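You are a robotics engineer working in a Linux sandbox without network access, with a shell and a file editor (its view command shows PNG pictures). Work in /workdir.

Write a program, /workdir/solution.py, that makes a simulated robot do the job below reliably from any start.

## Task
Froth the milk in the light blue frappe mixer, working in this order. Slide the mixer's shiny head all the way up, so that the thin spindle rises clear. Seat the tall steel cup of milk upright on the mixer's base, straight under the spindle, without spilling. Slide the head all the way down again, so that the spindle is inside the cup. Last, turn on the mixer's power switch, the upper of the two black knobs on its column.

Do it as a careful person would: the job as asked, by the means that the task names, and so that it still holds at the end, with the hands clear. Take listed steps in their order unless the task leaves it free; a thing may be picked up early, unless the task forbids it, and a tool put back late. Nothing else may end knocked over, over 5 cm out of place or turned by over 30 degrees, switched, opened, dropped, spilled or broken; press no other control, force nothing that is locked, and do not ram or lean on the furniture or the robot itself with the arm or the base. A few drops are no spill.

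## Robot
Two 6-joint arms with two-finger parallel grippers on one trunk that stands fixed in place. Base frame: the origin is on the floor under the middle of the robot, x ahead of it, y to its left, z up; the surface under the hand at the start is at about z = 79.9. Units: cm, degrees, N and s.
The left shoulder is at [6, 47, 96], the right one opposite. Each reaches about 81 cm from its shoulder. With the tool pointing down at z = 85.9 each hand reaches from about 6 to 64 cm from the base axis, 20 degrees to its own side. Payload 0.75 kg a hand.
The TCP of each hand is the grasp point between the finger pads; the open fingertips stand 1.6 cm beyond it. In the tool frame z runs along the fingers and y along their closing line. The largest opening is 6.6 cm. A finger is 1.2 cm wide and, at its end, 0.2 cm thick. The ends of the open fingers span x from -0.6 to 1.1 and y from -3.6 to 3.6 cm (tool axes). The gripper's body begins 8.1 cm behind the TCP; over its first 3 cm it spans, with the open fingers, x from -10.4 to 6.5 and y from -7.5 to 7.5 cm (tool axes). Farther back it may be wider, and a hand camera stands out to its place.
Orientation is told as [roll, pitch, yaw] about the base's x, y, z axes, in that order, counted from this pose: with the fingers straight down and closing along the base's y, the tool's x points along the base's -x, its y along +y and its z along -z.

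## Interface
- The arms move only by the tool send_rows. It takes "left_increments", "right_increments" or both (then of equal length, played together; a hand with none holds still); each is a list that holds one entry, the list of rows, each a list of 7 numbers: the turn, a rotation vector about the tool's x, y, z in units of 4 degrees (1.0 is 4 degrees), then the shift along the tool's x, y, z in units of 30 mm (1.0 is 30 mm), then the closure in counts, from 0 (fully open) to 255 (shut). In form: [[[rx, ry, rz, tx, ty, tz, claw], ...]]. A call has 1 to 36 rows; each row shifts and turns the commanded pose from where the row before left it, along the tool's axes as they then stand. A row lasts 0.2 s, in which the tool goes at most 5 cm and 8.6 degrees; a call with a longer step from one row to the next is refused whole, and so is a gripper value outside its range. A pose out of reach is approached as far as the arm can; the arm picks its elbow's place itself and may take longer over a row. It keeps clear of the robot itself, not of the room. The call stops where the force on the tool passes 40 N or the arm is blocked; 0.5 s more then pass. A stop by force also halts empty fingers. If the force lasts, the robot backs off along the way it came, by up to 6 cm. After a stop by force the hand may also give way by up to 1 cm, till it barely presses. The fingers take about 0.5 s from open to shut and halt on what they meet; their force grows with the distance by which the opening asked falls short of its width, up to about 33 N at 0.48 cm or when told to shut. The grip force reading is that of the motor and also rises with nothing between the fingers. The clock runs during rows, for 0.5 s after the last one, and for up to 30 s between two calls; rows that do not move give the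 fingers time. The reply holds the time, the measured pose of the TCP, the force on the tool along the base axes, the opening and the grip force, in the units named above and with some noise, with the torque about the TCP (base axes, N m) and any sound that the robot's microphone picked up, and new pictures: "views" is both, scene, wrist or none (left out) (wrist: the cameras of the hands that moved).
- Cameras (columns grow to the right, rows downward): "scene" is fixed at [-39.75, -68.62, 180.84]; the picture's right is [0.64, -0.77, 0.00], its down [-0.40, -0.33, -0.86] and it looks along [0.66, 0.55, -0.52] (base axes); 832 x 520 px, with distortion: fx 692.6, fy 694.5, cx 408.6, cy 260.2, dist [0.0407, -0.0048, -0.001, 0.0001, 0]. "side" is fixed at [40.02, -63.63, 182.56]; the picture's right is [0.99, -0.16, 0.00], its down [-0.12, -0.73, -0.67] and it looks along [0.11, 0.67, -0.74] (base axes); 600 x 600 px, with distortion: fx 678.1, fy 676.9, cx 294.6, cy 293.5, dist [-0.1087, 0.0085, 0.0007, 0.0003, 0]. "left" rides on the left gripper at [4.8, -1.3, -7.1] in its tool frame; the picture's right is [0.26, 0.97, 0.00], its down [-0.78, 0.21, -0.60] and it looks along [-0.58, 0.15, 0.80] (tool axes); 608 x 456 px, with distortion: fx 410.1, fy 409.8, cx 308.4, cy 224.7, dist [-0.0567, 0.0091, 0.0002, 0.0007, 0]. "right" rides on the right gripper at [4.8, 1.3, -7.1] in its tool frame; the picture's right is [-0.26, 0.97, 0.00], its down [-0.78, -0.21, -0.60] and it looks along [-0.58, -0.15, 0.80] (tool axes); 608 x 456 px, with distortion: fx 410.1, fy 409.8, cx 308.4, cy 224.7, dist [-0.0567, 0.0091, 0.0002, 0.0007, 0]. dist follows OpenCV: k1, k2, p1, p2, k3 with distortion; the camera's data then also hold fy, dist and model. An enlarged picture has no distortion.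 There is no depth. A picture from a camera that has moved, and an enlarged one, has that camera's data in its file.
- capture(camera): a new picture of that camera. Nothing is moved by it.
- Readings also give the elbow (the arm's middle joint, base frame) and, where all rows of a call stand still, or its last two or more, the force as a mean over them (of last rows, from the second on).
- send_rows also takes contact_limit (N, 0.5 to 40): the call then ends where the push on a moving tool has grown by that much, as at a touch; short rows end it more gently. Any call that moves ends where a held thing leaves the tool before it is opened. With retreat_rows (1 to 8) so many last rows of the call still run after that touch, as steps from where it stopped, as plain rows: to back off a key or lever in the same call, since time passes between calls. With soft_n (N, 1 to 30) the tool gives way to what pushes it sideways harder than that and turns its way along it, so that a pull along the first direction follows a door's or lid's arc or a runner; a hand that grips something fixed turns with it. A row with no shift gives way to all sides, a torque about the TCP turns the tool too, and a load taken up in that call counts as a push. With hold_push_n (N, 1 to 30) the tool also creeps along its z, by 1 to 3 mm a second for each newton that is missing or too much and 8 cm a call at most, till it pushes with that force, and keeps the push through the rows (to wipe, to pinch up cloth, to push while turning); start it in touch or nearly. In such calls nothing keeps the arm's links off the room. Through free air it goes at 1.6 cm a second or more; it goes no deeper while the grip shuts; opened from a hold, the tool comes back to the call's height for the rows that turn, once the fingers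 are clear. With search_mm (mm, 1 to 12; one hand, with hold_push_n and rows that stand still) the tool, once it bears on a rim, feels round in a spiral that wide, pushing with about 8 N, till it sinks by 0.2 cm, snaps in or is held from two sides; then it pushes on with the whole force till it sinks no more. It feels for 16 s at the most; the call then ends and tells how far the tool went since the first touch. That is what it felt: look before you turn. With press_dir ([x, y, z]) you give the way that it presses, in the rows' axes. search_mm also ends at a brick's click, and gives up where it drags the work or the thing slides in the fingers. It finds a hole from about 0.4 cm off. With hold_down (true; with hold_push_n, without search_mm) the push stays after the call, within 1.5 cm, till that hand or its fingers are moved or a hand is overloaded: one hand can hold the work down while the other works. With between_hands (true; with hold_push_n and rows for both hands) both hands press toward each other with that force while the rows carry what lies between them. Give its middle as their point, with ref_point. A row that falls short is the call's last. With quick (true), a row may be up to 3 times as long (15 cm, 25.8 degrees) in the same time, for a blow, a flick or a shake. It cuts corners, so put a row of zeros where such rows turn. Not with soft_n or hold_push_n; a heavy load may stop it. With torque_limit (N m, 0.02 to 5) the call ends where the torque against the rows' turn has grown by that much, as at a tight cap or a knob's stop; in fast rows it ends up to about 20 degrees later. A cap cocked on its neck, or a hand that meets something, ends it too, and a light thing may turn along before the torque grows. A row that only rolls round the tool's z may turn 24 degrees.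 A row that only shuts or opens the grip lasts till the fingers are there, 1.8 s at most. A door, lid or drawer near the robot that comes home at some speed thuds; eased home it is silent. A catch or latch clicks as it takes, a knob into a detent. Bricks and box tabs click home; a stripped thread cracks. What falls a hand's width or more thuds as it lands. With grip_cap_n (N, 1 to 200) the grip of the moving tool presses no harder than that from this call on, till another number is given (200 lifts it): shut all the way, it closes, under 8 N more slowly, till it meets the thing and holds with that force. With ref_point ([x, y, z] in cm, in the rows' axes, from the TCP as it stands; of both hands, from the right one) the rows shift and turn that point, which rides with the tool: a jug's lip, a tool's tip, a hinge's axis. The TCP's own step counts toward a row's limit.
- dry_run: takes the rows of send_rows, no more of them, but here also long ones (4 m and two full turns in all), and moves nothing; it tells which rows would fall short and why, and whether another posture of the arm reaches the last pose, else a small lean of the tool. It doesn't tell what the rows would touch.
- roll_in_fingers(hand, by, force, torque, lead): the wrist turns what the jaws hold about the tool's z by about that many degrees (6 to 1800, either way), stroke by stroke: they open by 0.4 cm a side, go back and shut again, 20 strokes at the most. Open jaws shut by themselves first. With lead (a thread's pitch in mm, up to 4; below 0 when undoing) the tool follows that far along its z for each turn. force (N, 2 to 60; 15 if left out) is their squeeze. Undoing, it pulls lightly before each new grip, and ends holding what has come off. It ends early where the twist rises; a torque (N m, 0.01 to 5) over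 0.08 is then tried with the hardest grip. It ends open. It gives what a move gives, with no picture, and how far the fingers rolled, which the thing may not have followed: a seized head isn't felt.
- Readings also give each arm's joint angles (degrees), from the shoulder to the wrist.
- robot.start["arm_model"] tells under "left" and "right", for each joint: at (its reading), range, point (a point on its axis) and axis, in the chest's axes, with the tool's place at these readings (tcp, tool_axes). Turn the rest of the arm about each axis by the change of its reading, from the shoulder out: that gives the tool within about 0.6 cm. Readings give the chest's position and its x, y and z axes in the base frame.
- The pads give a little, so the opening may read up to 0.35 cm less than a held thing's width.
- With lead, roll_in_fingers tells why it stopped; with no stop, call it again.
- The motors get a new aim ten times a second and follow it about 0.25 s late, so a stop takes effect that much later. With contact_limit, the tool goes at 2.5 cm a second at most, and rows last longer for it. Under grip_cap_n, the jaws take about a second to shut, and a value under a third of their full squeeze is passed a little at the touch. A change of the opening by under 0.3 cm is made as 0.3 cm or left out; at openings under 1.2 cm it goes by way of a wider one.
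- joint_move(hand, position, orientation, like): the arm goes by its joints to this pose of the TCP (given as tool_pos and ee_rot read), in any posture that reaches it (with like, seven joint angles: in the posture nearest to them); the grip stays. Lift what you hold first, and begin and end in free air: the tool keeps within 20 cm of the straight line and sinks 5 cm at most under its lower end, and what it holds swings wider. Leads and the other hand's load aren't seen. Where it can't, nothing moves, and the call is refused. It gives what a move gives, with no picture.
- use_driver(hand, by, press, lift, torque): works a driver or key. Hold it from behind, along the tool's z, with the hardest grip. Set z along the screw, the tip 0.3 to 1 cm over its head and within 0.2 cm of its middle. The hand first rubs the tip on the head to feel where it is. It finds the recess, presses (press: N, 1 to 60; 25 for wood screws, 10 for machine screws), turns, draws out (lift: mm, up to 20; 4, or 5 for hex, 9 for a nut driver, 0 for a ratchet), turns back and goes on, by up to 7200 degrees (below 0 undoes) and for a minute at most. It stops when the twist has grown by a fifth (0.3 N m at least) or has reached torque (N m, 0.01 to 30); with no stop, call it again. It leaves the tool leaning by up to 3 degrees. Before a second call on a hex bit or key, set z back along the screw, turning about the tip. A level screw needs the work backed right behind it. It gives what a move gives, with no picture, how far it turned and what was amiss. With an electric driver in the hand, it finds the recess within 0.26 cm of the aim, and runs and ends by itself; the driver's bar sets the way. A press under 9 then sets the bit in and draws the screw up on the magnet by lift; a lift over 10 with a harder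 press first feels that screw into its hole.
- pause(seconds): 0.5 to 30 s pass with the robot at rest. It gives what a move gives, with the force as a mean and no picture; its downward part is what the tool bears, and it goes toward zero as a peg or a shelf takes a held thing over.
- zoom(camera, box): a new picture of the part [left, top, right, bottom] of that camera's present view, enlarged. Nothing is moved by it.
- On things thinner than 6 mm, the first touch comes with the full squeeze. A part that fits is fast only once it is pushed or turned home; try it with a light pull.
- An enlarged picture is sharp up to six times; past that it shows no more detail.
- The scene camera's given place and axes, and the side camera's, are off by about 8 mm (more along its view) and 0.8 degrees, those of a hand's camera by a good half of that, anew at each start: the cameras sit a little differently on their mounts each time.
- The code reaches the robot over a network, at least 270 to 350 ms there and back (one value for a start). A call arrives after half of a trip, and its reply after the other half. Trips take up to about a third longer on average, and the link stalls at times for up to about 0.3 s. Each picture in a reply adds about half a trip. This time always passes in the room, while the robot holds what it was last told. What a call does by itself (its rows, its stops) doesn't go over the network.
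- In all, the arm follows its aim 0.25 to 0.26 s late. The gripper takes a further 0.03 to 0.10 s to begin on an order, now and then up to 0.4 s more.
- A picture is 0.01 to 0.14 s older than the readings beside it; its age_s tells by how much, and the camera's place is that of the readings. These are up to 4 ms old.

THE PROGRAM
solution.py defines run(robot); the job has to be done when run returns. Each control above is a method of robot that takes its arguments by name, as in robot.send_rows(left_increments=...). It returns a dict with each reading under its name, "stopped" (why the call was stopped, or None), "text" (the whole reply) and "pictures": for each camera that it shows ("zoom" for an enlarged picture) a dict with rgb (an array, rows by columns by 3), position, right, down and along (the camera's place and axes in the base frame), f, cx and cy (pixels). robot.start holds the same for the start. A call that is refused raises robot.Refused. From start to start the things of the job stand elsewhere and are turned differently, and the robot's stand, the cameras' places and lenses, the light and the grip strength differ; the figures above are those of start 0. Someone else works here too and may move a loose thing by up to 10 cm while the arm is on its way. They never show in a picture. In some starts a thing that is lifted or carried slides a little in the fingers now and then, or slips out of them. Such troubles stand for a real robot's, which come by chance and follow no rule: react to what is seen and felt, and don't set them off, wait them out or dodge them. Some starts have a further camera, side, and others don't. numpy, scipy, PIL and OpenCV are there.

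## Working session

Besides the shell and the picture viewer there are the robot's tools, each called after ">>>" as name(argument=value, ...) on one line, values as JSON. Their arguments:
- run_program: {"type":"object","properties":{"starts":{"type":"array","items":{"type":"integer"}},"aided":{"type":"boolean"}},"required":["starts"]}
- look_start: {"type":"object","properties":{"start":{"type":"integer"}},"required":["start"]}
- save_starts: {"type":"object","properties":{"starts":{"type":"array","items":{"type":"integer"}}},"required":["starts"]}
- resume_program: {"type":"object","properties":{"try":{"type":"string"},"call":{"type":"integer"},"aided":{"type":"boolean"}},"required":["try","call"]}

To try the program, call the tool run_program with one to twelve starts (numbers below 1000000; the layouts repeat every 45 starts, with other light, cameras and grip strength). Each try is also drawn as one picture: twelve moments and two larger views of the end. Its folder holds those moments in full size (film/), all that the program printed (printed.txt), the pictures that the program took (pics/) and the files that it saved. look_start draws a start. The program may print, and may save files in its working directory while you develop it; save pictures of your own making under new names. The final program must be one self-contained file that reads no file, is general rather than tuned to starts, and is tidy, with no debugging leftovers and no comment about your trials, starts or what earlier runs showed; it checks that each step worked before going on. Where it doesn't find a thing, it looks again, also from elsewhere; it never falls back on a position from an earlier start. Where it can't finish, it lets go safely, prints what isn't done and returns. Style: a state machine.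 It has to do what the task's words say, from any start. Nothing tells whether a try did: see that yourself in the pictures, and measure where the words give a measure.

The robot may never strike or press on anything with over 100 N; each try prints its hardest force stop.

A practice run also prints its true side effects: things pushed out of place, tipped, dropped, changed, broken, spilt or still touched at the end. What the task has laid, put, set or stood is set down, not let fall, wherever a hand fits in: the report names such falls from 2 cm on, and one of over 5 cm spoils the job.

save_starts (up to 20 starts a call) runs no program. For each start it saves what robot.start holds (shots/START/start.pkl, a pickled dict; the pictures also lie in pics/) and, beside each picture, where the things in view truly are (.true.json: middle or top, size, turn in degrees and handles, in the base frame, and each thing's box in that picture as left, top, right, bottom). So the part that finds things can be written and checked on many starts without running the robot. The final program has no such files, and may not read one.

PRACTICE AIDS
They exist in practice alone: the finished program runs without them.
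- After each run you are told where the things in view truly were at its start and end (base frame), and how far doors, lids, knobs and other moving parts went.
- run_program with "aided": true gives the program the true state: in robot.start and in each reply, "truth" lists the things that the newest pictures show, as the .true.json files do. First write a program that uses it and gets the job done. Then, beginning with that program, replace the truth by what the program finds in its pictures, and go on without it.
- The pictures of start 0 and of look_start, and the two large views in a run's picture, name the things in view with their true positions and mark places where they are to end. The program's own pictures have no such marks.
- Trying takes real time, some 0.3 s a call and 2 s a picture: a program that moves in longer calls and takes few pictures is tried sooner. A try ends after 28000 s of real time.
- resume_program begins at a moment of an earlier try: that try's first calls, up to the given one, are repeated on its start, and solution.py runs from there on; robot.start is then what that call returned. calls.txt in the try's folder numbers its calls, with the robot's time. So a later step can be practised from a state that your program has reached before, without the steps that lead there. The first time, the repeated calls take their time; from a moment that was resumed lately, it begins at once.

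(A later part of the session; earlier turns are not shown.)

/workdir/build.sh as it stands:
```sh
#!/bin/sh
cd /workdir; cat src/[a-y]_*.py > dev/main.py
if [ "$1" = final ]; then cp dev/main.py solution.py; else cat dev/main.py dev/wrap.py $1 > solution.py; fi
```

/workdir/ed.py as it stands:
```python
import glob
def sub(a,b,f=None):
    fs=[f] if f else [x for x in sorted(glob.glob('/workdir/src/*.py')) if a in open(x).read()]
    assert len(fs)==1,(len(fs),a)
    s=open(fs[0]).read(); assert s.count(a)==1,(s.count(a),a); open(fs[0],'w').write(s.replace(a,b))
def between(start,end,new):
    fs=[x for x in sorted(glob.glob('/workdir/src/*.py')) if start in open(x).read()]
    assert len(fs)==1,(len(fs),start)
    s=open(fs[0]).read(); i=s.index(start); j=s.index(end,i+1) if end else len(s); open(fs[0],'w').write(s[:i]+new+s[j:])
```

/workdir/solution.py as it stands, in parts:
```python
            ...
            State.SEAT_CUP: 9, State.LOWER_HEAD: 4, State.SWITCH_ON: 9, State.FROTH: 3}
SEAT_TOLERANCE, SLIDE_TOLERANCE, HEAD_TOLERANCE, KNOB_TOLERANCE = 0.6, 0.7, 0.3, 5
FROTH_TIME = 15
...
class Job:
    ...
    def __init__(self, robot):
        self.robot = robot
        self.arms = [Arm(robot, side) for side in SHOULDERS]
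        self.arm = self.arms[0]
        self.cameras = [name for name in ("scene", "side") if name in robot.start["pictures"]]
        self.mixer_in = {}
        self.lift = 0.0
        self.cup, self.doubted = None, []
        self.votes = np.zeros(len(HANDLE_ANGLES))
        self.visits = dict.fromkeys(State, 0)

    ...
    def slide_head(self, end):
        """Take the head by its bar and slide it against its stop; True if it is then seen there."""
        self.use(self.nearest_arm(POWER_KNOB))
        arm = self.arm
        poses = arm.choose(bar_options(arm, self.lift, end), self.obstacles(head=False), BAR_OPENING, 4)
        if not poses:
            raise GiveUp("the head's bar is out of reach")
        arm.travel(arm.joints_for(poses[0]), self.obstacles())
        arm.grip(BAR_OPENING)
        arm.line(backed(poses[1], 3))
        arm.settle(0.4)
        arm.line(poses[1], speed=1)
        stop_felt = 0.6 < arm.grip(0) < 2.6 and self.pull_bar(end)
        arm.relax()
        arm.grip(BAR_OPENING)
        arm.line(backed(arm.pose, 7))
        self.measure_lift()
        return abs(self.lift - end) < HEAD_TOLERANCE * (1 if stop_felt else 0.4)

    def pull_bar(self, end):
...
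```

```bash
cd /workdir && cat src/a_geometry.py src/b_shapes.py src/e_plans.py
```

```text
"""Froth the milk in the frappe mixer: head up, cup under the spindle, head down, power on.

All places are told in the mixer's frame: the origin lies on its base under the spindle, x points
from the spindle to the column, y to the left and z up. Units are cm, degrees and N.
"""
import contextlib
import enum
import itertools
import math

import cv2
import numpy as np
from numpy.linalg import inv, norm
from scipy.optimize import least_squares
from scipy.spatial.transform import Rotation

# ---------------------------------------------------------------------------- geometry

EX, EY, EZ = np.eye(3)
TOOL_DOWN = np.diag([-1.0, 1.0, -1.0])


def unit(v):
    return v / np.maximum(norm(v, axis=-1, keepdims=True), 1e-9)


def turn(axis, degrees):
    return Rotation.from_rotvec(np.radians(degrees) * np.asarray(axis, float)).as_matrix()


def frame(rotation=np.eye(3), position=(0, 0, 0)):
    pose = np.eye(4)
    pose[:3, :3], pose[:3, 3] = rotation, position
    return pose


def at(pose, points):
    return np.asarray(points, float) @ pose[:3, :3].T + pose[:3, 3]


def shifted(pose, by):
    return frame(pose[:3, :3], pose[:3, 3] + by)


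def backed(pose, distance):
    """The tool pose drawn back along its fingers."""
    return shifted(pose, -distance * pose[:3, 2])


def twist(x):
    """The pose for a shift and a rotation vector."""
    return frame(turn(x[3:6], 1), x[:3])


def untwist(pose):
    return np.r_[pose[:3, 3], np.degrees(Rotation.from_matrix(pose[:3, :3]).as_rotvec())]


def heading(degrees):
    a = np.radians(degrees)
    return np.stack([np.cos(a), np.sin(a), 0 * a], -1)


def bearing(v):
    return math.degrees(math.atan2(v[1], v[0]))


def wrap(degrees):
    return (degrees + 180) % 360 - 180


def aim(yaw, pitch, roll=0.0):
    """Tool axes for fingers that point along yaw and pitch below the level."""
    return turn(EZ, yaw) @ turn(EY, pitch - 90) @ TOOL_DOWN @ turn(EZ, roll)


def ray_entry(eye, points, box):
    """Where the rays from the eye enter a box: 1 at the points, infinite for a miss."""
    ray = points - eye
    ray = np.where(abs(ray) < 1e-9, 1e-9, ray)
    a, b = (box[0] - eye) / ray, (box[1] - eye) / ray
    near, far = np.minimum(a, b).max(-1), np.maximum(a, b).min(-1)
    return np.where((near < far) & (far > 0), near, np.inf)


def grown(box, by):
    return np.array([box[0] - by, box[1] + by])


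def square(centre, half):
    """Two corners of a level square round a point."""
    return np.asarray(centre)[:2] + [[-half], [half]]


# ---------------------------------------------------------------------------- shapes

# The mixer's parts as boxes (two corners) and points, with the head down.
BASE = np.array([[-8.1, -8.5, -3.0], [18.0, 8.5, 0.0]])
COLUMN = np.array([[9.0, -4.5, -1.0], [17.0, 4.5, 47.0]])
PANEL = np.array([[10.0, -12.95, 12.0], [16.0, -4.7, 26.0]])
DISPLAY = np.array([[8.9, -3.4, 42.5], [8.9, 3.4, 45.5]])
HEAD = np.array([[-5.0, -5.0, 18.5], [5.0, 5.0, 30.0]])
CARRIAGE = np.array([[0.0, -2.9, 20.0], [9.0, 2.9, 27.0]])
HANDLE = np.array([[-9.5, -4.3, 23.2], [-4.0, 4.3, 24.8]])
SPINDLE = np.array([[-0.6, -0.6, 1.0], [0.6, 0.6, 20.0]])
FIN = np.array([[-2.4, -0.6, -1.8], [-0.3, 0.6, 1.8]])
BAR = np.array([-8.7, 0.0, 24.0])
POWER_KNOB = np.array([9.75, -9.5, 22.5])
SPEED_KNOB = np.array([9.75, -9.0, 15.45])
LAMP = np.array([9.85, -6.5, 22.5])
KNOB_DISC = 8.85
HEAD_TRAVEL, KNOB_TRAVEL = 12.0, 90.0
COUNTER = -3.0
COUNTER_ABOVE_FLOOR = 80.0
CUP_HEIGHT, CUP_RADIUS, RIM_RADIUS = 11.5, 4.0, 3.31
CUP_TAPER, CUP_WEIGHT = 6.0, 3.0
HANDLE_ANGLES = np.arange(0, 360, 3)
FULL_OPENING, SHUT = 6.6, 255

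# One finger, in the tool's frame, with the hand shut.
FINGER_CORNERS = np.array([[-1.14, 0.24, -1.5], [-0.1, -0.04, 1.52],
                           [0.91, -0.03, 1.52], [1.66, 1.9, -2.5]])
FINGER_HULLS = ([[-0.1, 0, 1.6], [0.9, 0, 1.6], [-2, 0.4, -4], [2.1, 3.1, -5], [-1, 4, -4], [-2, 0, -5]],
                [[-2.2, 0.5, -3.6], [-2.6, 8, -3.6], [2.1, 8, -4], [2.1, 3.1, -5], [-2, 0, -5]])


def both_fingers(points, opening):
    one = np.asarray(points, float) + EY * opening / 2
    return one * [1, -1, 1], one


def finger_outline(eye):
    """Points on the open fingers' outline and their outward normals, in the tool's frame."""
    points, normals = [], []
    for sign, corners in zip((-1, 1), both_fingers(FINGER_CORNERS, FULL_OPENING)):
        for a, b, count in zip(corners, corners[1:], (12, 6, 12)):
            points.append(a + np.linspace(0.12, 0.88, count)[:, None] * (b - a))
            normals.append(sign * unit(np.cross(b - a, points[-1] - eye)))
    return np.vstack(points), np.vstack(normals)


def box_outline(eye, box, radius):
    """The silhouette of a box with rounded edges."""
    core = grown(box, -radius)
    points, normals = [np.zeros((0, 3))], [np.zeros((0, 3))]
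    for k, a, b in itertools.product(range(3), (0, 1), (0, 1)):
        i, j = (k + 1) % 3, (k + 2) % 3
        edge = np.zeros((int(core[1, k] - core[0, k]) + 1, 3))
        edge[:, i], edge[:, j], edge[:, k] = core[a, i], core[b, j], np.linspace(*core[:, k], len(edge))
        normal = unit(np.cross(np.eye(3)[k], edge[0] - eye))
        outward = normal[[i, j]] * [2 * a - 1, 2 * b - 1]
        if outward.prod() > 0:
            normal *= np.sign(outward[0])
            points.append(edge + radius * normal)
            normals.append(np.tile(normal, (len(edge), 1)))
    return np.vstack(points), np.vstack(normals)


def mark_outline(eye):
    """The edges of the dark knobs, lamp and display, with normals that point into them."""
    points, inward = [], []
    for centre, radius, count in ((POWER_KNOB, 1.7, 16), (SPEED_KNOB, 1.7, 16), (LAMP, 0.48, 6)):
        ring = np.roll(heading(np.arange(count) * 360 / count), 1, -1)
        points.append(centre + radius * ring)
        inward.append(-ring)
    for k, a in itertools.product((1, 2), (0, 1)):
        points.append(np.linspace(*DISPLAY, 6)[1:-1])
        points[-1][:, k] = DISPLAY[a, k]
        inward.append(np.tile((1 - 2 * a) * np.eye(3)[k], (4, 1)))
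    points, inward = np.vstack(points), np.vstack(inward)
    normals = unit(np.cross(np.cross(EX, inward), points - eye))
    return points, normals * np.sign((normals * inward).sum(-1, keepdims=True))


def head_boxes(lift):
    return [box + EZ * lift for box in (HEAD, CARRIAGE, HANDLE, SPINDLE)]


def cup_box(foot):
    return foot + np.array([[-CUP_RADIUS, -CUP_RADIUS, 0], [CUP_RADIUS, CUP_RADIUS, CUP_HEIGHT]])


def mixer_outline(eye, screens):
    """Where the eye sees the light blue paint end, leaving out what the screens (boxes) hide."""
    bodies = (BASE, COLUMN, PANEL)
    screens = [*screens, FIN + POWER_KNOB, FIN + SPEED_KNOB]
    parts = [box_outline(eye, box, radius) for box, radius in zip(bodies, (1.5, 1.5, 0.6))]
    kept = []
    for own, (points, normals) in zip((*bodies, None), (*parts, mark_outline(eye))):
        seen = np.all([ray_entry(eye, points, box) > 1 for box in screens], axis=0)
        for box in bodies:
            if box is not own:
                entry = ray_entry(eye, points + 0.3 * normals, grown(box, -0.15))
                seen &= entry > 0.98 if own is None else np.isinf(entry)
        kept.append(np.c_[points, normals][seen])
    return np.hsplit(np.vstack(kept), 2)


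# ---------------------------------------------------------------------------- plans

# The cup's way: perhaps to a relay spot that both arms reach, to the gate before the base,
# up onto a porch beside the head, and from there sliding to the seat under the spindle.
RELAY_SPOTS = np.array([[x, y, COUNTER] for x in (-16, -19, -22, -25) for y in range(-10, 18, 3)])
GATE = np.array([-14.5, 0.0, COUNTER])
PORCHES = np.array([[-4.4, 4.6, 0.0], [-4.4, -4.6, 0.0]])
SEAT = np.zeros(3)
WORKTOP = np.array([[-40.0, -30.0], [22.0, 56.0]])
BAR_OPENING, RIM_OPENING, FIN_OPENING = 4.4, 2.8, 2.6
PUSH_HEIGHT, PUSH_OPENINGS = 4.0, (4.8, 5.5, 6.2, 4.0, 3.2)


def fixed_obstacles():
    """The counter, the wall, the rows of machines to either side and the mixer's body."""
    return [solid([-38, -300, -80], [30, 300, COUNTER]), solid([24, -300, -80], [99, 300, 99]),
            solid([-14.5, 38, -80], [99, 300, 65]), solid([-13, -300, -80], [99, -26.5, 42]),
            solid(*BASE), solid(*COLUMN), solid(*PANEL), solid(*(FIN + SPEED_KNOB), 1)]


def head_obstacles(lift):
    def round_part(low, high, radius):
        return solid(EZ * (low + lift), EZ * (high + lift), radius)

    return [round_part(1, 19, 0.3), round_part(19, 20, 4.4), round_part(20, 27, 5), round_part(27, 30, 4),
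            solid(*(CARRIAGE + EZ * lift)), solid(*(HANDLE + EZ * lift))]


def cup_obstacle(foot, handle):
    reach = CUP_RADIUS if handle is not None else 7.2
    parts = [solid(foot, foot + EZ * CUP_HEIGHT, reach)]
    if handle is not None:
        grip = foot + 6 * heading(handle)
        parts.append(solid(grip, grip + EZ * 10.6, 1.2))
    return parts


def viewpoints(arm, target, distance, pitch, swing, rolls):
    """Options for the hand's pose that put the target in the middle of its camera's picture."""
    for nearer, steeper, aside, roll in itertools.product(
            (0, -0.15, 0.15, 0.3, -0.4, -0.8), (0, -10, 10, 20, -20), (0, -12, 12, -25, 25), rolls):
        axes = aim(arm.facing(target) + swing + aside, pitch + steeper, roll) @ turn(EY, 36)
        pose = frame(axes, target - axes @ at(arm.mount, EZ * distance * (1 - nearer)))
        yield 4 * abs(nearer) + abs(steeper) / 12 + abs(aside) / 20 + abs(roll) / 200, [pose]


def bar_grasp(yaw, pitch, roll, lift):
    axes = turn(EY, pitch) @ aim(yaw, 0, roll)
    return frame(axes, BAR + EZ * lift - axes @ [0.4, 0, 0.2])


def levered(arm, q, place):
    """Joints that bring the held bar to a place by tipping the hand.

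    The shoulder stays and the elbow gives way to the load, so that their friction helps to bear it.
    """
    pose = arm.pose_at(q)
    wanted = q[1:3] + [0, 0.12 * (place - pose[:3, 3])[2]]

    def joints(angles):
        return arm.joints_for(frame(turn(EY, angles[0]) @ pose[:3, :3] @ turn(EY, angles[1]), place))

    def misfit(angles):
        new = joints(angles)
        return np.r_[new[1:3] - wanted, np.maximum(abs(q + wrap(new - q)) - WOUND_UP, 0) / 3, angles / 200]

    return joints(least_squares(misfit, [0, 0]).x)


def bar_options(arm, lift, end):
    """Options for the hand's poses: before the bar, on it, at the end of its way and drawn back."""
    def pitch(height):
        return 29 - 3.7 * height

    for aside, roll in itertools.product((-34, -27, -20, -14, 14, 20, 27, 34), (-90, 90)):
        yaws = [arm.facing(BAR) + aside + np.sign(aside) * 0.6 * height for height in (lift, end)]
        first, last = (bar_grasp(yaw, pitch(height), roll, height) for yaw, height in zip(yaws, (lift, end)))
        yield (np.mean(yaws) / 30) ** 2 + 4 / abs(aside), [backed(first, 7), first, last, backed(last, 7)]


def rim_grasp(foot, yaw, pitch, side):
    """The pinch on the cup's tapered wall, on its left (side 1) or right (side -1) as the hand sees it.

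    It is deep, so that a cup that slides down onto its support still has a finger in it.
    A flatter hand dips in less far, or its inner finger would wedge against the rim and tilt the cup.
    """
    depth = np.interp(pitch, (31, 42, 50, 58), (0.85, 1.5, 2.7, 3.2))
    lean = turn(heading(yaw), side * CUP_TAPER)
    rim = foot + 0.65 * heading(yaw) + side * 3.15 * heading(yaw + 90) + EZ * CUP_HEIGHT
    axes = lean @ aim(yaw, pitch)
    return frame(axes, rim - depth * lean[:, 2] - axes @ FINGER_CORNERS[2])


def off_the_rim(pose):
    """The way of the opened hand out of the cup."""
    above = shifted(backed(pose, 4), 1.2 * EZ)
    return [above, shifted(above, 1.5 * EZ - 5.5 * heading(bearing(pose[:, 2])))]


def overhangs(foot):
    """Whether a cup set down here would topple over the base's edge."""
    return -2.5 < np.maximum(BASE[0] - foot, foot - BASE[1])[:2].max() < CUP_RADIUS + 0.7


def carry_route(start, end):
    """Places for the cup's foot: low over the counter, round the base, and onto it from the front."""
    low = EZ * 1.4
    route = [start, start + low]
    climbs = end[2] > start[2]
    last = GATE + EY * np.clip(start[1], end[1] - 3, end[1] + 3) if climbs else end
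    if ray_entry(start, last[None], grown(BASE, CUP_RADIUS + 2))[0] < 1 and abs(start[1]) > BASE[1, 1]:
        route.append(GATE + low + EY * np.sign(start[1]) * 15)
    if climbs:
        return route + [last + low, last * [1, 1, 0] + 0.8 * EZ, end + 0.2 * EZ, end]
    return route + [end + low, end]


def hindrance(foot, handle):
    """How much, up to 1, the handle of a cup on the base stands where a pushing finger has to go."""
    return (foot[2] > COUNTER) * max(0, 1 - abs(abs(wrap(handle - bearing(foot - SEAT))) - 38) / 20)


def carry_options(arm, start, end, handle):
    """Options for the hand's poses: two above the cup, those that hold it, and two that leave it."""
    route = carry_route(start, end)
    to_go = np.array([norm((foot - end)[:2]) for foot in route])
    for pitch, side, first, last in itertools.product(
            (58, 54, 50, 46, 42, 37, 31, 66), (-1, 1), (0, -15, 15, -28, 28, -42, 42), (0, -12, 12, -24, 24)):
        if first * last < 0:
            continue
        pinched = arm.facing(start) + first + 90 * side
        crowding = max(0, 1 - abs(wrap(handle - pinched - 10 * side)) / 75)
        asides = last + (first - last) * np.minimum(to_go / np.clip(to_go[0], 0.01, 14), 1)
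        poses = [rim_grasp(foot, arm.facing(foot) + aside, pitch, side) for foot, aside in zip(route, asides)]
        cost = ((pitch - 58) / 9) ** 2 + (abs(first) + abs(last) + abs(first - last)) / 80 + 20 * crowding
        cost += hindrance(end, handle + bearing(poses[-1][:, 1]) - bearing(poses[0][:, 1]))
        yield cost, [*off_the_rim(poses[0])[::-1], *poses, *off_the_rim(poses[-1])]


def push_options(start, handle, opening):
    """Options for the poses in which the spread fingertips come to the cup and slide it to the seat.

    The push stays well within the angle in which the two tips cradle the cup, or it would drift aside.
    """
    leeway = math.degrees(math.asin(opening / 2 / CUP_RADIUS)) - 17
    for aside, pitch in itertools.product(np.linspace(-leeway, leeway, 21), (32, 24, 40)):
        yaw = bearing(SEAT - start) + aside
        handle_span = abs(math.sin(math.radians(handle - yaw))) * np.array([CUP_RADIUS, 7.2]) + [-0.9, 0.9]
        crowded = abs(wrap(handle - yaw)) > 90 and handle_span[0] < opening / 2 < handle_span[1]
        tips = EZ * PUSH_HEIGHT - (math.sqrt(CUP_RADIUS ** 2 - opening ** 2 / 4) + 0.2) * heading(yaw)
        last = frame(aim(yaw, pitch), tips - aim(yaw, pitch) @ FINGER_CORNERS[1])
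        yield (abs(aside) / 15 + abs(pitch - 32) / 15 + (np.inf if crowded else 0),
               [backed(shifted(last, start), 7), shifted(last, start - 1.2 * heading(yaw)),
                shifted(last, 0.7 * unit(start)), last])


def roll_options(angle):
    """Options for the hand's poses: before the power knob, rolling its fin to the stop, and drawn back."""
    tips = np.vstack(both_fingers(FINGER_CORNERS[1:3], 1.8))
    for yaw, pitch, flip in itertools.product(range(8, 45, 4), range(-10, 41, 5), (1, -1)):
        along, rolls = aim(yaw, pitch)[:, 2], []
        for turned in np.linspace(angle, KNOB_TRAVEL + 15, 5):
            closing = flip * unit(np.cross(turn(EX, turned) @ EZ, along))
            rolls.append(np.c_[np.cross(closing, along), closing, along])
        lead = max((tips @ axes[0]).max() for axes in rolls)
        poses = [frame(axes, np.r_[KNOB_DISC - lead, (POWER_KNOB - 1.1 * along)[1:]]) for axes in rolls]
        yield (yaw ** 2 + 0.6 * pitch ** 2) / 400, [backed(poses[0], 8), *poses, backed(poses[-1], 9)]


def sweep_options(angle):
    """Options for the poses in which one finger of the open hand, swung from the wrist, sweeps the fin on.

    It takes the fin's lower end for the first half of the way, and its upper end for the rest.
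    """
    end, onward, lever = (-1, 54, 1.0) if angle < 35 else (1, KNOB_TRAVEL + 18, 1.35)
    start = POWER_KNOB + turn(EX, angle) @ [-1.85, end * 1.4, end * 1.2]
    goal = POWER_KNOB + turn(EX, onward) @ [-1.85, end * 0.7, end * lever]
    fingertip = both_fingers(FINGER_BALLS[0, :3], FULL_OPENING)[1]
    for yaw, pitch, roll in itertools.product(range(-16, 33, 2), range(-21, 1, 3), range(40, 73, 8)):
        axes = aim(yaw, pitch, roll)
        wrist = start - axes @ (fingertip + HAND * EZ)
        swing = Rotation.from_rotvec(np.cross(unit(start - wrist), unit(goal - wrist))).as_matrix()
        first, last = (backed(frame(turned, wrist), -HAND) for turned in (axes, swing @ axes))
        yield (yaw ** 2 + pitch ** 2) / 800, [backed(first, 5), first, last, backed(last, 5)]
```

```bash
cd /workdir && python3 - <<'E'
from ed import *
sub('''        self.lift = 0.0
        self.cup, self.doubted''','''        self.lift, self.stops_felt = 0.0, 0
        self.cup, self.doubted''')
sub('''        """Take the head by its bar and slide it against its stop; True if it is then seen there."""
''','''        """Take the head by its bar and slide it against its stop; True if it is then seen there.

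        Friction can feel like the stop, so a head that looks a little short must stop twice in a row.
        """
''')
sub('''        return abs(self.lift - end) < HEAD_TOLERANCE * (1 if stop_felt else 0.4)
''','''        arrived = abs(self.lift - end) < HEAD_TOLERANCE * (2.5 if stop_felt and self.stopped_short else 1)
        self.stopped_short = stop_felt and not arrived
        return arrived
''')
sub('self.lift, self.stops_felt = 0.0, 0','self.lift, self.stopped_short = 0.0, False')
sub('= 0.6, 0.7, 0.3, 5','= 0.6, 0.7, 0.12, 5')
E
./build.sh && time python3 sim.py "list(range(45))" | tail -50; ./build.sh final; awk 'length>110' solution.py; python3 -m pyflakes solution.py 2>&1 | head
```

```text
M[61. -4.] y1 3 cup [ 5. 15.] h120 l50r54 q2 42 4s [] 
M[62. -3.] y-3 5 cup [ 8. 19.] h324 l42r54 q2 40 2s [] 
M[61.  0.] y2 6 cup [-13.  17.] h84 l54 q2 55 1s ['look_at<measure_knob 0.5 at 1/17 ob3 [ -1. -13.  27.]'] 
M[61. -1.] y2 24 cup [-16.  11.] h207 l54 q2 53 1s ['look_at<measure_knob 0.5 at 1/17 ob3 [ -1. -13.  27.]'] 
M[ 66. -11.] y-3 37 cup [ 0. 26.] h228 l46r54 q2 45 4s [] 
45 of 45
python3.13: No module named pyflakes
real	0m43.543s
user	1m22.477s
sys	0m0.229s
```

>>> run_program(starts=[2026,2027,2028,2029,2030,2031,2032,2033,2034,2035,2036,2037])

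```text
start 2026: the program ran to its end; ended at 379 s after 169 calls; force stops 1, the hardest at 40 N; side effects: none; picture: runs/053_start2026/film.png
truly, at the start (base frame, cm): mixer head middle [62.9, 4.1, 106.7], slid to 12.0 (shut 0.0, open 12.0); tall mixer cup middle [43.4, 26.8, 85.6], turned 53.0 degrees; mixer cup stand top [61.9, 4.1, 82.9], turned -87.0 degrees; power switch of the frappe mixer middle [71.2, -5.0, 105.4], turned to 0.0 degrees (shut 0.0, open 90.0); juicer cover middle [47.7, 59.2, 117.3], turned to 0.0 degrees (shut 0.0, open 95.0); power switch of the orange juicer middle [47.6, 45.4, 131.9], turned to 90.0 degrees (shut 0.0, open 90.0); sparkling water key middle [53.5, -39.4, 114.4], slid to -0.0 (shut 0.0, open 0.4); juicer start key middle [47.8, 56.4, 131.9], slid to -0.0 (shut 0.0, open 0.4); right squeezing drum middle [58.0, 52.9, 118.9], turned to -0.0 degrees (shut 0.0, open 360.0); still water key middle [53.1, -29.4, 114.4], slid to -0.0 (shut 0.0, open 0.4); left squeezing drum middle [57.3, 66.9, 118.9], turned to -0.0 degrees (shut 0.0, open 360.0); power switch of the cream whipper middle [56.4, -69.8, 99.9], turned to 90.0 degrees (shut 0.0, open 90.0); peel drawer middle [53.5, 69.7, 88.3], slid to 0.0 (shut 0.0, open 11.0)
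truly, at the end (base frame, cm): mixer head middle [62.9, 4.1, 106.7], slid to 12.0 (shut 0.0, open 12.0); tall mixer cup middle [62.4, 2.4, 88.6], turned 105.0 degrees; mixer cup stand top [61.9, 4.1, 82.9], turned -87.0 degrees; power switch of the frappe mixer middle [71.2, -5.0, 105.4], turned to 90.0 degrees (shut 0.0, open 90.0); juicer cover middle [47.7, 59.2, 117.3], turned to 0.0 degrees (shut 0.0, open 95.0); power switch of the orange juicer middle [47.6, 45.4, 131.9], turned to 90.0 degrees (shut 0.0, open 90.0); sparkling water key middle [53.5, -39.4, 114.4], slid to -0.0 (shut 0.0, open 0.4); juicer start key middle [47.8, 56.4, 131.9], slid to -0.0 (shut 0.0, open 0.4); right squeezing drum middle [58.0, 52.9, 118.9], turned to -0.0 degrees (shut 0.0, open 360.0); still water key middle [53.1, -29.4, 114.4], slid to -0.0 (shut 0.0, open 0.4); left squeezing drum middle [57.3, 66.9, 118.9], turned to -0.0 degrees (shut 0.0, open 360.0); power switch of the cream whipper middle [56.4, -69.8, 99.9], turned to 90.0 degrees (shut 0.0, open 90.0); peel drawer middle [53.5, 69.7, 88.3], slid to 0.0 (shut 0.0, open 11.0)
truly, parts that move: mixer head slides from 0 (shut) to 120 (open) mm: 120 at the start, -0 to 120 on the way, 120 at the end; power switch of the frappe mixer turns from 0 (shut) to 90 (open) degrees: 0 at the start, 0 to 90 on the way, 90 at the end; juicer cover turns from 0 (shut) to 95 (open) degrees: 0 at the start, 0 to 0 on the way, 0 at the end; power switch of the orange juicer turns from 0 (shut) to 90 (open) degrees: 90 at the start, 90 to 90 on the way, 90 at the end; sparkling water key slides from 0 (shut) to 4 (open) mm: -0 at the start, -0 to -0 on the way, -0 at the end; juicer start key slides from 0 (shut) to 4 (open) mm: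 -0 at the start, -0 to -0 on the way, -0 at the end; right squeezing drum turns from 0 (shut) to 360 (open) degrees: -0 at the start, -0 to -0 on the way, -0 at the end; still water key slides from 0 (shut) to 4 (open) mm: -0 at the start, -0 to -0 on the way, -0 at the end
Done: the cup is seated, the head is down and the power is on.

start 2027: the program ran to its end; ended at 279 s after 122 calls; force stops 0; side effects: none; picture: runs/053_start2027/film.png
truly, at the start (base frame, cm): mixer head middle [69.8, -23.0, 106.6], slid to 12.0 (shut 0.0, open 12.0); tall mixer cup middle [54.4, 1.4, 85.5], turned -142.0 degrees; mixer cup stand top [68.9, -23.1, 82.7], turned -85.0 degrees; power switch of the frappe mixer middle [78.6, -31.7, 105.2], turned to 0.0 degrees (shut 0.0, open 90.0); juicer cover middle [52.3, 31.3, 117.2], turned to 0.0 degrees (shut 0.0, open 95.0); white-lidded ginseng canister middle [31.0, 59.8, 87.9], turned -85.0 degrees; left squeezing drum middle [61.5, 39.5, 118.7], turned to -0.0 degrees (shut 0.0, open 360.0); still water key middle [61.5, -56.9, 114.2], slid to -0.0 (shut 0.0, open 0.4); juicer start key middle [52.5, 28.6, 131.7], slid to -0.0 (shut 0.0, open 0.4); peel drawer middle [57.7, 42.1, 88.2], slid to 0.0 (shut 0.0, open 11.0); right squeezing drum middle [62.8, 25.6, 118.7], turned to -0.0 degrees (shut 0.0, open 360.0); powder door middle [49.9, 81.5, 122.9], turned to 0.0 degrees (shut 0.0, open 95.0); power switch of the orange juicer middle [52.8, 17.6, 131.7], turned to 90.0 degrees (shut 0.0, open 90.0); ginseng key middle [48.6, 81.5, 102.9], slid to -0.0 (shut 0.0, open 0.4)
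truly, at the end (base frame, cm): mixer head middle [69.8, -23.0, 106.6], slid to 12.0 (shut 0.0, open 12.0); tall mixer cup middle [70.5, -23.4, 88.5], turned 174.0 degrees; mixer cup stand top [68.9, -23.1, 82.7], turned -85.0 degrees; power switch of the frappe mixer middle [78.6, -31.7, 105.2], turned to 90.0 degrees (shut 0.0, open 90.0); juicer cover middle [52.3, 31.3, 117.2], turned to 0.0 degrees (shut 0.0, open 95.0); white-lidded ginseng canister middle [31.0, 59.8, 87.9], turned -85.0 degrees; left squeezing drum middle [61.5, 39.5, 118.7], turned to -0.0 degrees (shut 0.0, open 360.0); juicer start key middle [52.5, 28.6, 131.7], slid to -0.0 (shut 0.0, open 0.4); still water key middle [61.5, -56.9, 114.2], slid to -0.0 (shut 0.0, open 0.4); peel drawer middle [57.7, 42.1, 88.2], slid to 0.0 (shut 0.0, open 11.0); right squeezing drum middle [62.8, 25.6, 118.7], turned to -0.0 degrees (shut 0.0, open 360.0); powder door middle [49.9, 81.5, 122.9], turned to 0.0 degrees (shut 0.0, open 95.0); power switch of the orange juicer middle [52.8, 17.6, 131.7], turned to 90.0 degrees (shut 0.0, open 90.0); ginseng key middle [48.6, 81.5, 102.9], slid to -0.0 (shut 0.0, open 0.4)
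truly, parts that move: mixer head slides from 0 (shut) to 120 (open) mm: 120 at the start, -0 to 120 on the way, 120 at the end; power switch of the frappe mixer turns from 0 (shut) to 90 (open) degrees: 0 at the start, 0 to 90 on the way, 90 at the end; juicer cover turns from 0 (shut) to 95 (open) degrees: 0 at the start, 0 to 0 on the way, 0 at the end; left squeezing drum turns from 0 (shut) to 360 (open) degrees: -0 at the start, -0 to -0 on the way, -0 at the end; still water key slides from 0 (shut) to 4 (open) mm: -0 at the start, -0 to -0 on the way, -0 at the end; juicer start key slides from 0 (shut) to 4 (open) mm: -0 at the start, -0 to -0 on the way, -0 at the end; peel drawer slides from 0 (shut) to 110 (open) mm: 0 at the start, 0 to 0 on the way, 0 at the end; right squeezing drum turns from 0 (shut) to 360 (open) degrees: -0 at the start, -0 to -0 on the way, -0 at the end
Done: the cup is seated, the head is down and the power is on.

start 2028: the program ran to its end; ended at 429 s after 200 calls; force stops 0; side effects: none; picture: runs/053_start2028/film.png
truly, at the start (base frame, cm): mixer head middle [61.8, -4.3, 107.5], slid to 12.0 (shut 0.0, open 12.0); tall mixer cup middle [64.6, 11.9, 86.4], turned -58.0 degrees; mixer cup stand top [60.8, -4.4, 83.6], turned -88.0 degrees; power switch of the frappe mixer middle [70.0, -13.6, 106.1], turned to 0.0 degrees (shut 0.0, open 90.0); juicer cover middle [47.6, 51.0, 118.1], turned to 0.0 degrees (shut 0.0, open 95.0); sparkling water key middle [51.7, -47.7, 115.1], slid to -0.0 (shut 0.0, open 0.4); still water key middle [51.3, -37.7, 115.1], slid to -0.0 (shut 0.0, open 0.4); juicer start key middle [47.7, 48.3, 132.6], slid to -0.0 (shut 0.0, open 0.4); power switch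 of the orange juicer middle [47.3, 37.2, 132.6], turned to 90.0 degrees (shut 0.0, open 90.0); right squeezing drum middle [57.8, 44.6, 119.6], turned to -0.0 degrees (shut 0.0, open 360.0); left squeezing drum middle [57.3, 58.6, 119.6], turned to -0.0 degrees (shut 0.0, open 360.0); peel drawer middle [53.6, 61.4, 89.1], slid to 0.0 (shut 0.0, open 11.0); power switch of the cream whipper middle [54.0, -78.1, 100.6], turned to 90.0 degrees (shut 0.0, open 90.0); white-lidded ginseng canister middle [28.1, 80.7, 88.8], turned -88.0 degrees
truly, at the end (base frame, cm): mixer head middle [61.8, -4.3, 107.5], slid to 12.0 (shut 0.0, open 12.0); tall mixer cup middle [61.5, -2.7, 89.4], turned -114.0 degrees; mixer cup stand top [60.8, -4.4, 83.6], turned -88.0 degrees; power switch of the frappe mixer middle [70.0, -13.6, 106.1], turned to 90.0 degrees (shut 0.0, open 90.0); juicer cover middle [47.6, 51.0, 118.1], turned to 0.0 degrees (shut 0.0, open 95.0); sparkling water key middle [51.7, -47.7, 115.1], slid to -0.0 (shut 0.0, open 0.4); still water key middle [51.3, -37.7, 115.1], slid to -0.0 (shut 0.0, open 0.4); juicer start key middle [47.7, 48.3, 132.6], slid to -0.0 (shut 0.0, open 0.4); power switch of the orange juicer middle [47.3, 37.2, 132.6], turned to 90.0 degrees (shut 0.0, open 90.0); right squeezing drum middle [57.8, 44.6, 119.6], turned to -0.0 degrees (shut 0.0, open 360.0); left squeezing drum middle [57.3, 58.6, 119.6], turned to -0.0 degrees (shut 0.0, open 360.0); peel drawer middle [53.6, 61.4, 89.1], slid to 0.0 (shut 0.0, open 11.0); power switch of the cream whipper middle [54.0, -78.1, 100.6], turned to 90.0 degrees (shut 0.0, open 90.0); white-lidded ginseng canister middle [28.1, 80.7, 88.8], turned -88.0 degrees
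truly, parts that move: mixer head slides from 0 (shut) to 120 (open) mm: 120 at the start, -0 to 120 on the way, 120 at the end; power switch of the frappe mixer turns from 0 (shut) to 90 (open) degrees: 0 at the start, 0 to 90 on the way, 90 at the end; juicer cover turns from 0 (shut) to 95 (open) degrees: 0 at the start, 0 to 0 on the way, 0 at the end; sparkling water key slides from 0 (shut) to 4 (open) mm: -0 at the start, -0 to -0 on the way, -0 at the end; still water key slides from 0 (shut) to 4 (open) mm: -0 at the start, -0 to -0 on the way, -0 at the end; juicer start key slides from 0 (shut) to 4 (open) mm: -0 at the start, -0 to -0 on the way, -0 at the end; power switch of the orange juicer turns from 0 (shut) to 90 (open) degrees: 90 at the start, 90 to 90 on the way, 90 at the end; right squeezing drum turns from 0 (shut) to 360 (open) degrees: -0 at the start, -0 to -0 on the way, -0 at the end
Done: the cup is seated, the head is down and the power is on.

start 2029: the program ran to its end; ended at 314 s after 139 calls; force stops 0; side effects: none; picture: runs/053_start2029/film.png
truly, at the start (base frame, cm): mixer head middle [65.7, -5.0, 107.0], slid to 12.0 (shut 0.0, open 12.0); tall mixer cup middle [54.6, 23.6, 85.9], turned -164.0 degrees; mixer cup stand top [64.7, -4.9, 83.2], turned -95.0 degrees; power switch of the frappe mixer middle [72.6, -15.2, 105.6], turned to 0.0 degrees (shut 0.0, open 90.0); sparkling water key middle [50.2, -46.7, 114.6], slid to -0.0 (shut 0.0, open 0.4); still water key middle [51.2, -36.7, 114.6], slid to -0.0 (shut 0.0, open 0.4); juicer cover middle [58.4, 51.7, 117.6], turned to 0.0 degrees (shut 0.0, open 95.0); power switch of the orange juicer middle [56.4, 38.1, 132.2], turned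 to 90.0 degrees (shut 0.0, open 90.0); juicer start key middle [58.2, 49.0, 132.2], slid to -0.0 (shut 0.0, open 0.4); right squeezing drum middle [67.7, 44.1, 119.2], turned to -0.0 degrees (shut 0.0, open 360.0); power switch of the cream whipper middle [48.7, -77.2, 100.2], turned to 90.0 degrees (shut 0.0, open 90.0); left squeezing drum middle [69.0, 58.0, 119.2], turned to -0.0 degrees (shut 0.0, open 360.0)
truly, at the end (base frame, cm): mixer head middle [65.7, -5.0, 107.0], slid to 12.0 (shut 0.0, open 12.0); tall mixer cup middle [66.0, -4.5, 88.9], turned -177.0 degrees; mixer cup stand top [64.7, -4.9, 83.2], turned -95.0 degrees; power switch of the frappe mixer middle [72.6, -15.2, 105.6], turned to 90.0 degrees (shut 0.0, open 90.0); sparkling water key middle [50.2, -46.7, 114.6], slid to -0.0 (shut 0.0, open 0.4); still water key middle [51.2, -36.7, 114.6], slid to -0.0 (shut 0.0, open 0.4); juicer cover middle [58.4, 51.7, 117.6], turned to 0.0 degrees (shut 0.0, open 95.0); power switch of the orange juicer middle [56.4, 38.1, 132.2], turned to 90.0 degrees (shut 0.0, open 90.0); juicer start key middle [58.2, 49.0, 132.2], slid to -0.0 (shut 0.0, open 0.4); right squeezing drum middle [67.7, 44.1, 119.2], turned to -0.0 degrees (shut 0.0, open 360.0); power switch of the cream whipper middle [48.7, -77.2, 100.2], turned to 90.0 degrees (shut 0.0, open 90.0); left squeezing drum middle [69.0, 58.0, 119.2], turned to -0.0 degrees (shut 0.0, open 360.0)
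truly, parts that move: mixer head slides from 0 (shut) to 120 (open) mm: 120 at the start, -0 to 120 on the way, 120 at the end; power switch of the frappe mixer turns from 0 (shut) to 90 (open) degrees: 0 at the start, 0 to 90 on the way, 90 at the end; sparkling water key slides from 0 (shut) to 4 (open) mm: -0 at the start, -0 to -0 on the way, -0 at the end; still water key slides from 0 (shut) to 4 (open) mm: -0 at the start, -0 to -0 on the way, -0 at the end; juicer cover turns from 0 (shut) to 95 (open) degrees: 0 at the start, 0 to 0 on the way, 0 at the end; power switch of the orange juicer turns from 0 (shut) to 90 (open) degrees: 90 at the start, 90 to 90 on the way, 90 at the end; juicer start key slides from 0 (shut) to 4 (open) mm: -0 at the start, -0 to -0 on the way, -0 at the end; right squeezing drum turns from 0 (shut) to 360 (open) degrees: -0 at the start, -0 to -0 on the way, -0 at the end
Done: the cup is seated, the head is down and the power is on.

start 2030: the program ran to its end; ended at 367 s after 163 calls; force stops 0; side effects: none; picture: runs/053_start2030/film.png
truly, at the start (base frame, cm): mixer head middle [63.1, -3.0, 106.9], slid to 12.0 (shut 0.0, open 12.0); tall mixer cup middle [72.3, 14.6, 85.8], turned 142.0 degrees; mixer cup stand top [62.1, -2.9, 83.1], turned -93.0 degrees; power switch of the frappe mixer middle [70.4, -12.9, 105.6], turned to 0.0 degrees (shut 0.0, open 90.0); sparkling water key middle [49.3, -45.3, 114.6], slid to -0.0 (shut 0.0, open 0.4); still water key middle [49.8, -35.3, 114.6], slid to -0.0 (shut 0.0, open 0.4); juicer cover middle [53.7, 53.4, 117.5], turned to 0.0 degrees (shut 0.0, open 95.0); power switch of the orange juicer middle [52.2, 39.7, 132.1], turned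 to 90.0 degrees (shut 0.0, open 90.0); juicer start key middle [53.5, 50.6, 132.1], slid to -0.0 (shut 0.0, open 0.4); right squeezing drum middle [63.3, 46.1, 119.1], turned to -0.0 degrees (shut 0.0, open 360.0); left squeezing drum middle [64.0, 60.1, 119.1], turned to -0.0 degrees (shut 0.0, open 360.0); power switch of the cream whipper middle [48.9, -75.8, 100.1], turned to 90.0 degrees (shut 0.0, open 90.0); peel drawer middle [60.6, 63.3, 88.5], slid to 0.0 (shut 0.0, open 11.0)
truly, at the end (base frame, cm): mixer head middle [63.1, -3.0, 106.9], slid to 12.0 (shut 0.0, open 12.0); tall mixer cup middle [63.4, -3.5, 88.8], turned 156.0 degrees; mixer cup stand top [62.1, -2.9, 83.1], turned -93.0 degrees; power switch of the frappe mixer middle [70.4, -12.9, 105.6], turned to 89.6 degrees (shut 0.0, open 90.0); sparkling water key middle [49.3, -45.3, 114.6], slid to -0.0 (shut 0.0, open 0.4); still water key middle [49.8, -35.3, 114.6], slid to -0.0 (shut 0.0, open 0.4); juicer cover middle [53.7, 53.4, 117.5], turned to 0.0 degrees (shut 0.0, open 95.0); power switch of the orange juicer middle [52.2, 39.7, 132.1], turned to 90.0 degrees (shut 0.0, open 90.0); juicer start key middle [53.5, 50.6, 132.1], slid to -0.0 (shut 0.0, open 0.4); right squeezing drum middle [63.3, 46.1, 119.1], turned to -0.0 degrees (shut 0.0, open 360.0); left squeezing drum middle [64.0, 60.1, 119.1], turned to -0.0 degrees (shut 0.0, open 360.0); power switch of the cream whipper middle [48.9, -75.8, 100.1], turned to 90.0 degrees (shut 0.0, open 90.0); peel drawer middle [60.6, 63.3, 88.5], slid to 0.0 (shut 0.0, open 11.0)
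truly, parts that move: mixer head slides from 0 (shut) to 120 (open) mm: 120 at the start, -0 to 120 on the way, 120 at the end; power switch of the frappe mixer turns from 0 (shut) to 90 (open) degrees: 0 at the start, 0 to 90 on the way, 89.6 at the end; sparkling water key slides from 0 (shut) to 4 (open) mm: -0 at the start, -0 to -0 on the way, -0 at the end; still water key slides from 0 (shut) to 4 (open) mm: -0 at the start, -0 to -0 on the way, -0 at the end; juicer cover turns from 0 (shut) to 95 (open) degrees: 0 at the start, 0 to 0 on the way, 0 at the end; power switch of the orange juicer turns from 0 (shut) to 90 (open) degrees: 90 at the start, 90 to 90 on the way, 90 at the end; juicer start key slides from 0 (shut) to 4 (open) mm: -0 at the start, -0 to -0 on the way, -0 at the end; right squeezing drum turns from 0 (shut) to 360 (open) degrees: -0 at the start, -0 to -0 on the way, -0 at the end
Done: the cup is seated, the head is down and the power is on.

start 2031: the program ran to its end; ended at 273 s after 119 calls; force stops 0; side effects: none; picture: runs/053_start2031/film.png
truly, at the start (base frame, cm): mixer head middle [62.2, 0.1, 106.4], slid to 12.0 (shut 0.0, open 12.0); tall mixer cup middle [48.0, 18.0, 85.2], turned -95.0 degrees; mixer cup stand top [61.2, 0.1, 82.5], turned -87.0 degrees; power switch of the frappe mixer middle [70.5, -9.0, 105.0], turned to 0.0 degrees (shut 0.0, open 90.0); juicer cover middle [47.3, 55.2, 116.9], turned to 0.0 degrees (shut 0.0, open 95.0); sparkling water key middle [52.6, -43.4, 114.0], slid to -0.0 (shut 0.0, open 0.4); power switch of the orange juicer middle [47.2, 41.5, 131.5], turned to 90.0 degrees (shut 0.0, open 90.0); juicer start key middle [47.4, 52.5, 131.5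], slid to -0.0 (shut 0.0, open 0.4); still water key middle [52.2, -33.4, 114.0], slid to -0.0 (shut 0.0, open 0.4); right squeezing drum middle [57.6, 48.9, 118.5], turned to -0.0 degrees (shut 0.0, open 360.0); left squeezing drum middle [57.0, 62.9, 118.5], turned to -0.0 degrees (shut 0.0, open 360.0); power switch of the cream whipper middle [55.3, -73.8, 99.5], turned to 90.0 degrees (shut 0.0, open 90.0); peel drawer middle [53.2, 65.8, 88.0], slid to 0.0 (shut 0.0, open 11.0)
truly, at the end (base frame, cm): mixer head middle [62.2, 0.1, 106.4], slid to 12.0 (shut 0.0, open 12.0); tall mixer cup middle [62.1, 1.5, 88.2], turned -116.0 degrees; mixer cup stand top [61.2, 0.1, 82.5], turned -87.0 degrees; power switch of the frappe mixer middle [70.5, -9.0, 105.0], turned to 90.0 degrees (shut 0.0, open 90.0); juicer cover middle [47.3, 55.2, 116.9], turned to 0.0 degrees (shut 0.0, open 95.0); sparkling water key middle [52.6, -43.4, 114.0], slid to -0.0 (shut 0.0, open 0.4); power switch of the orange juicer middle [47.2, 41.5, 131.5], turned to 90.0 degrees (shut 0.0, open 90.0); juicer start key middle [47.4, 52.5, 131.5], slid to -0.0 (shut 0.0, open 0.4); still water key middle [52.2, -33.4, 114.0], slid to -0.0 (shut 0.0, open 0.4); right squeezing drum middle [57.6, 48.9, 118.5], turned to -0.0 degrees (shut 0.0, open 360.0); left squeezing drum middle [57.0, 62.9, 118.5], turned to -0.0 degrees (shut 0.0, open 360.0); power switch of the cream whipper middle [55.3, -73.8, 99.5], turned to 90.0 degrees (shut 0.0, open 90.0); peel drawer middle [53.2, 65.8, 88.0], slid to 0.0 (shut 0.0, open 11.0)
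truly, parts that move: mixer head slides from 0 (shut) to 120 (open) mm: 120 at the start, -0 to 120 on the way, 120 at the end; power switch of the frappe mixer turns from 0 (shut) to 90 (open) degrees: 0 at the start, 0 to 90 on the way, 90 at the end; juicer cover turns from 0 (shut) to 95 (open) degrees: 0 at the start, 0 to 0 on the way, 0 at the end; sparkling water key slides from 0 (shut) to 4 (open) mm: -0 at the start, -0 to -0 on the way, -0 at the end; power switch of the orange juicer turns from 0 (shut) to 90 (open) degrees: 90 at the start, 90 to 90 on the way, 90 at the end; juicer start key slides from 0 (shut) to 4 (open) mm: -0 at the start, -0 to -0 on the way, -0 at the end; still water key slides from 0 (shut) to 4 (open) mm: -0 at the start, -0 to -0 on the way, -0 at the end; right squeezing drum turns from 0 (shut) to 360 (open) degrees: -0 at the start, -0 to -0 on the way, -0 at the end
Done: the cup is seated, the head is down and the power is on.

start 2032: the program ran to its end; ended at 301 s after 137 calls; force stops 0; side effects: none; picture: runs/053_start2032/film.png
truly, at the start (base frame, cm): mixer head middle [65.8, -13.2, 106.3], slid to 12.0 (shut 0.0, open 12.0); tall mixer cup middle [57.8, 13.2, 85.1], turned 166.0 degrees; mixer cup stand top [64.8, -13.2, 82.4], turned -94.0 degrees; power switch of the frappe mixer middle [73.0, -23.2, 104.9], turned to 0.0 degrees (shut 0.0, open 90.0); still water key middle [52.1, -45.4, 113.9], slid to -0.0 (shut 0.0, open 0.4); juicer cover middle [57.0, 43.2, 116.9], turned to 0.0 degrees (shut 0.0, open 95.0); juicer start key middle [56.8, 40.5, 131.4], slid to -0.0 (shut 0.0, open 0.4); power switch of the orange juicer middle [55.4, 29.6, 131.4], turned to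 90.0 degrees (shut 0.0, open 90.0); left squeezing drum middle [67.5, 49.8, 118.4], turned to -0.0 degrees (shut 0.0, open 360.0); right squeezing drum middle [66.5, 35.8, 118.4], turned to -0.0 degrees (shut 0.0, open 360.0); white-lidded ginseng canister middle [40.6, 74.6, 87.6], turned -94.0 degrees; peel drawer middle [64.1, 53.0, 87.9], slid to 0.0 (shut 0.0, open 11.0)
truly, at the end (base frame, cm): mixer head middle [65.8, -13.2, 106.3], slid to 12.0 (shut 0.0, open 12.0); tall mixer cup middle [65.9, -14.2, 88.1], turned 141.0 degrees; mixer cup stand top [64.8, -13.2, 82.4], turned -94.0 degrees; power switch of the frappe mixer middle [73.0, -23.2, 104.9], turned to 90.0 degrees (shut 0.0, open 90.0); still water key middle [52.1, -45.4, 113.9], slid to -0.0 (shut 0.0, open 0.4); juicer cover middle [57.0, 43.2, 116.9], turned to 0.0 degrees (shut 0.0, open 95.0); juicer start key middle [56.8, 40.5, 131.4], slid to -0.0 (shut 0.0, open 0.4); power switch of the orange juicer middle [55.4, 29.6, 131.4], turned to 90.0 degrees (shut 0.0, open 90.0); left squeezing drum middle [67.5, 49.8, 118.4], turned to -0.0 degrees (shut 0.0, open 360.0); right squeezing drum middle [66.5, 35.8, 118.4], turned to -0.0 degrees (shut 0.0, open 360.0); white-lidded ginseng canister middle [40.6, 74.6, 87.6], turned -94.0 degrees; peel drawer middle [64.1, 53.0, 87.9], slid to 0.0 (shut 0.0, open 11.0)
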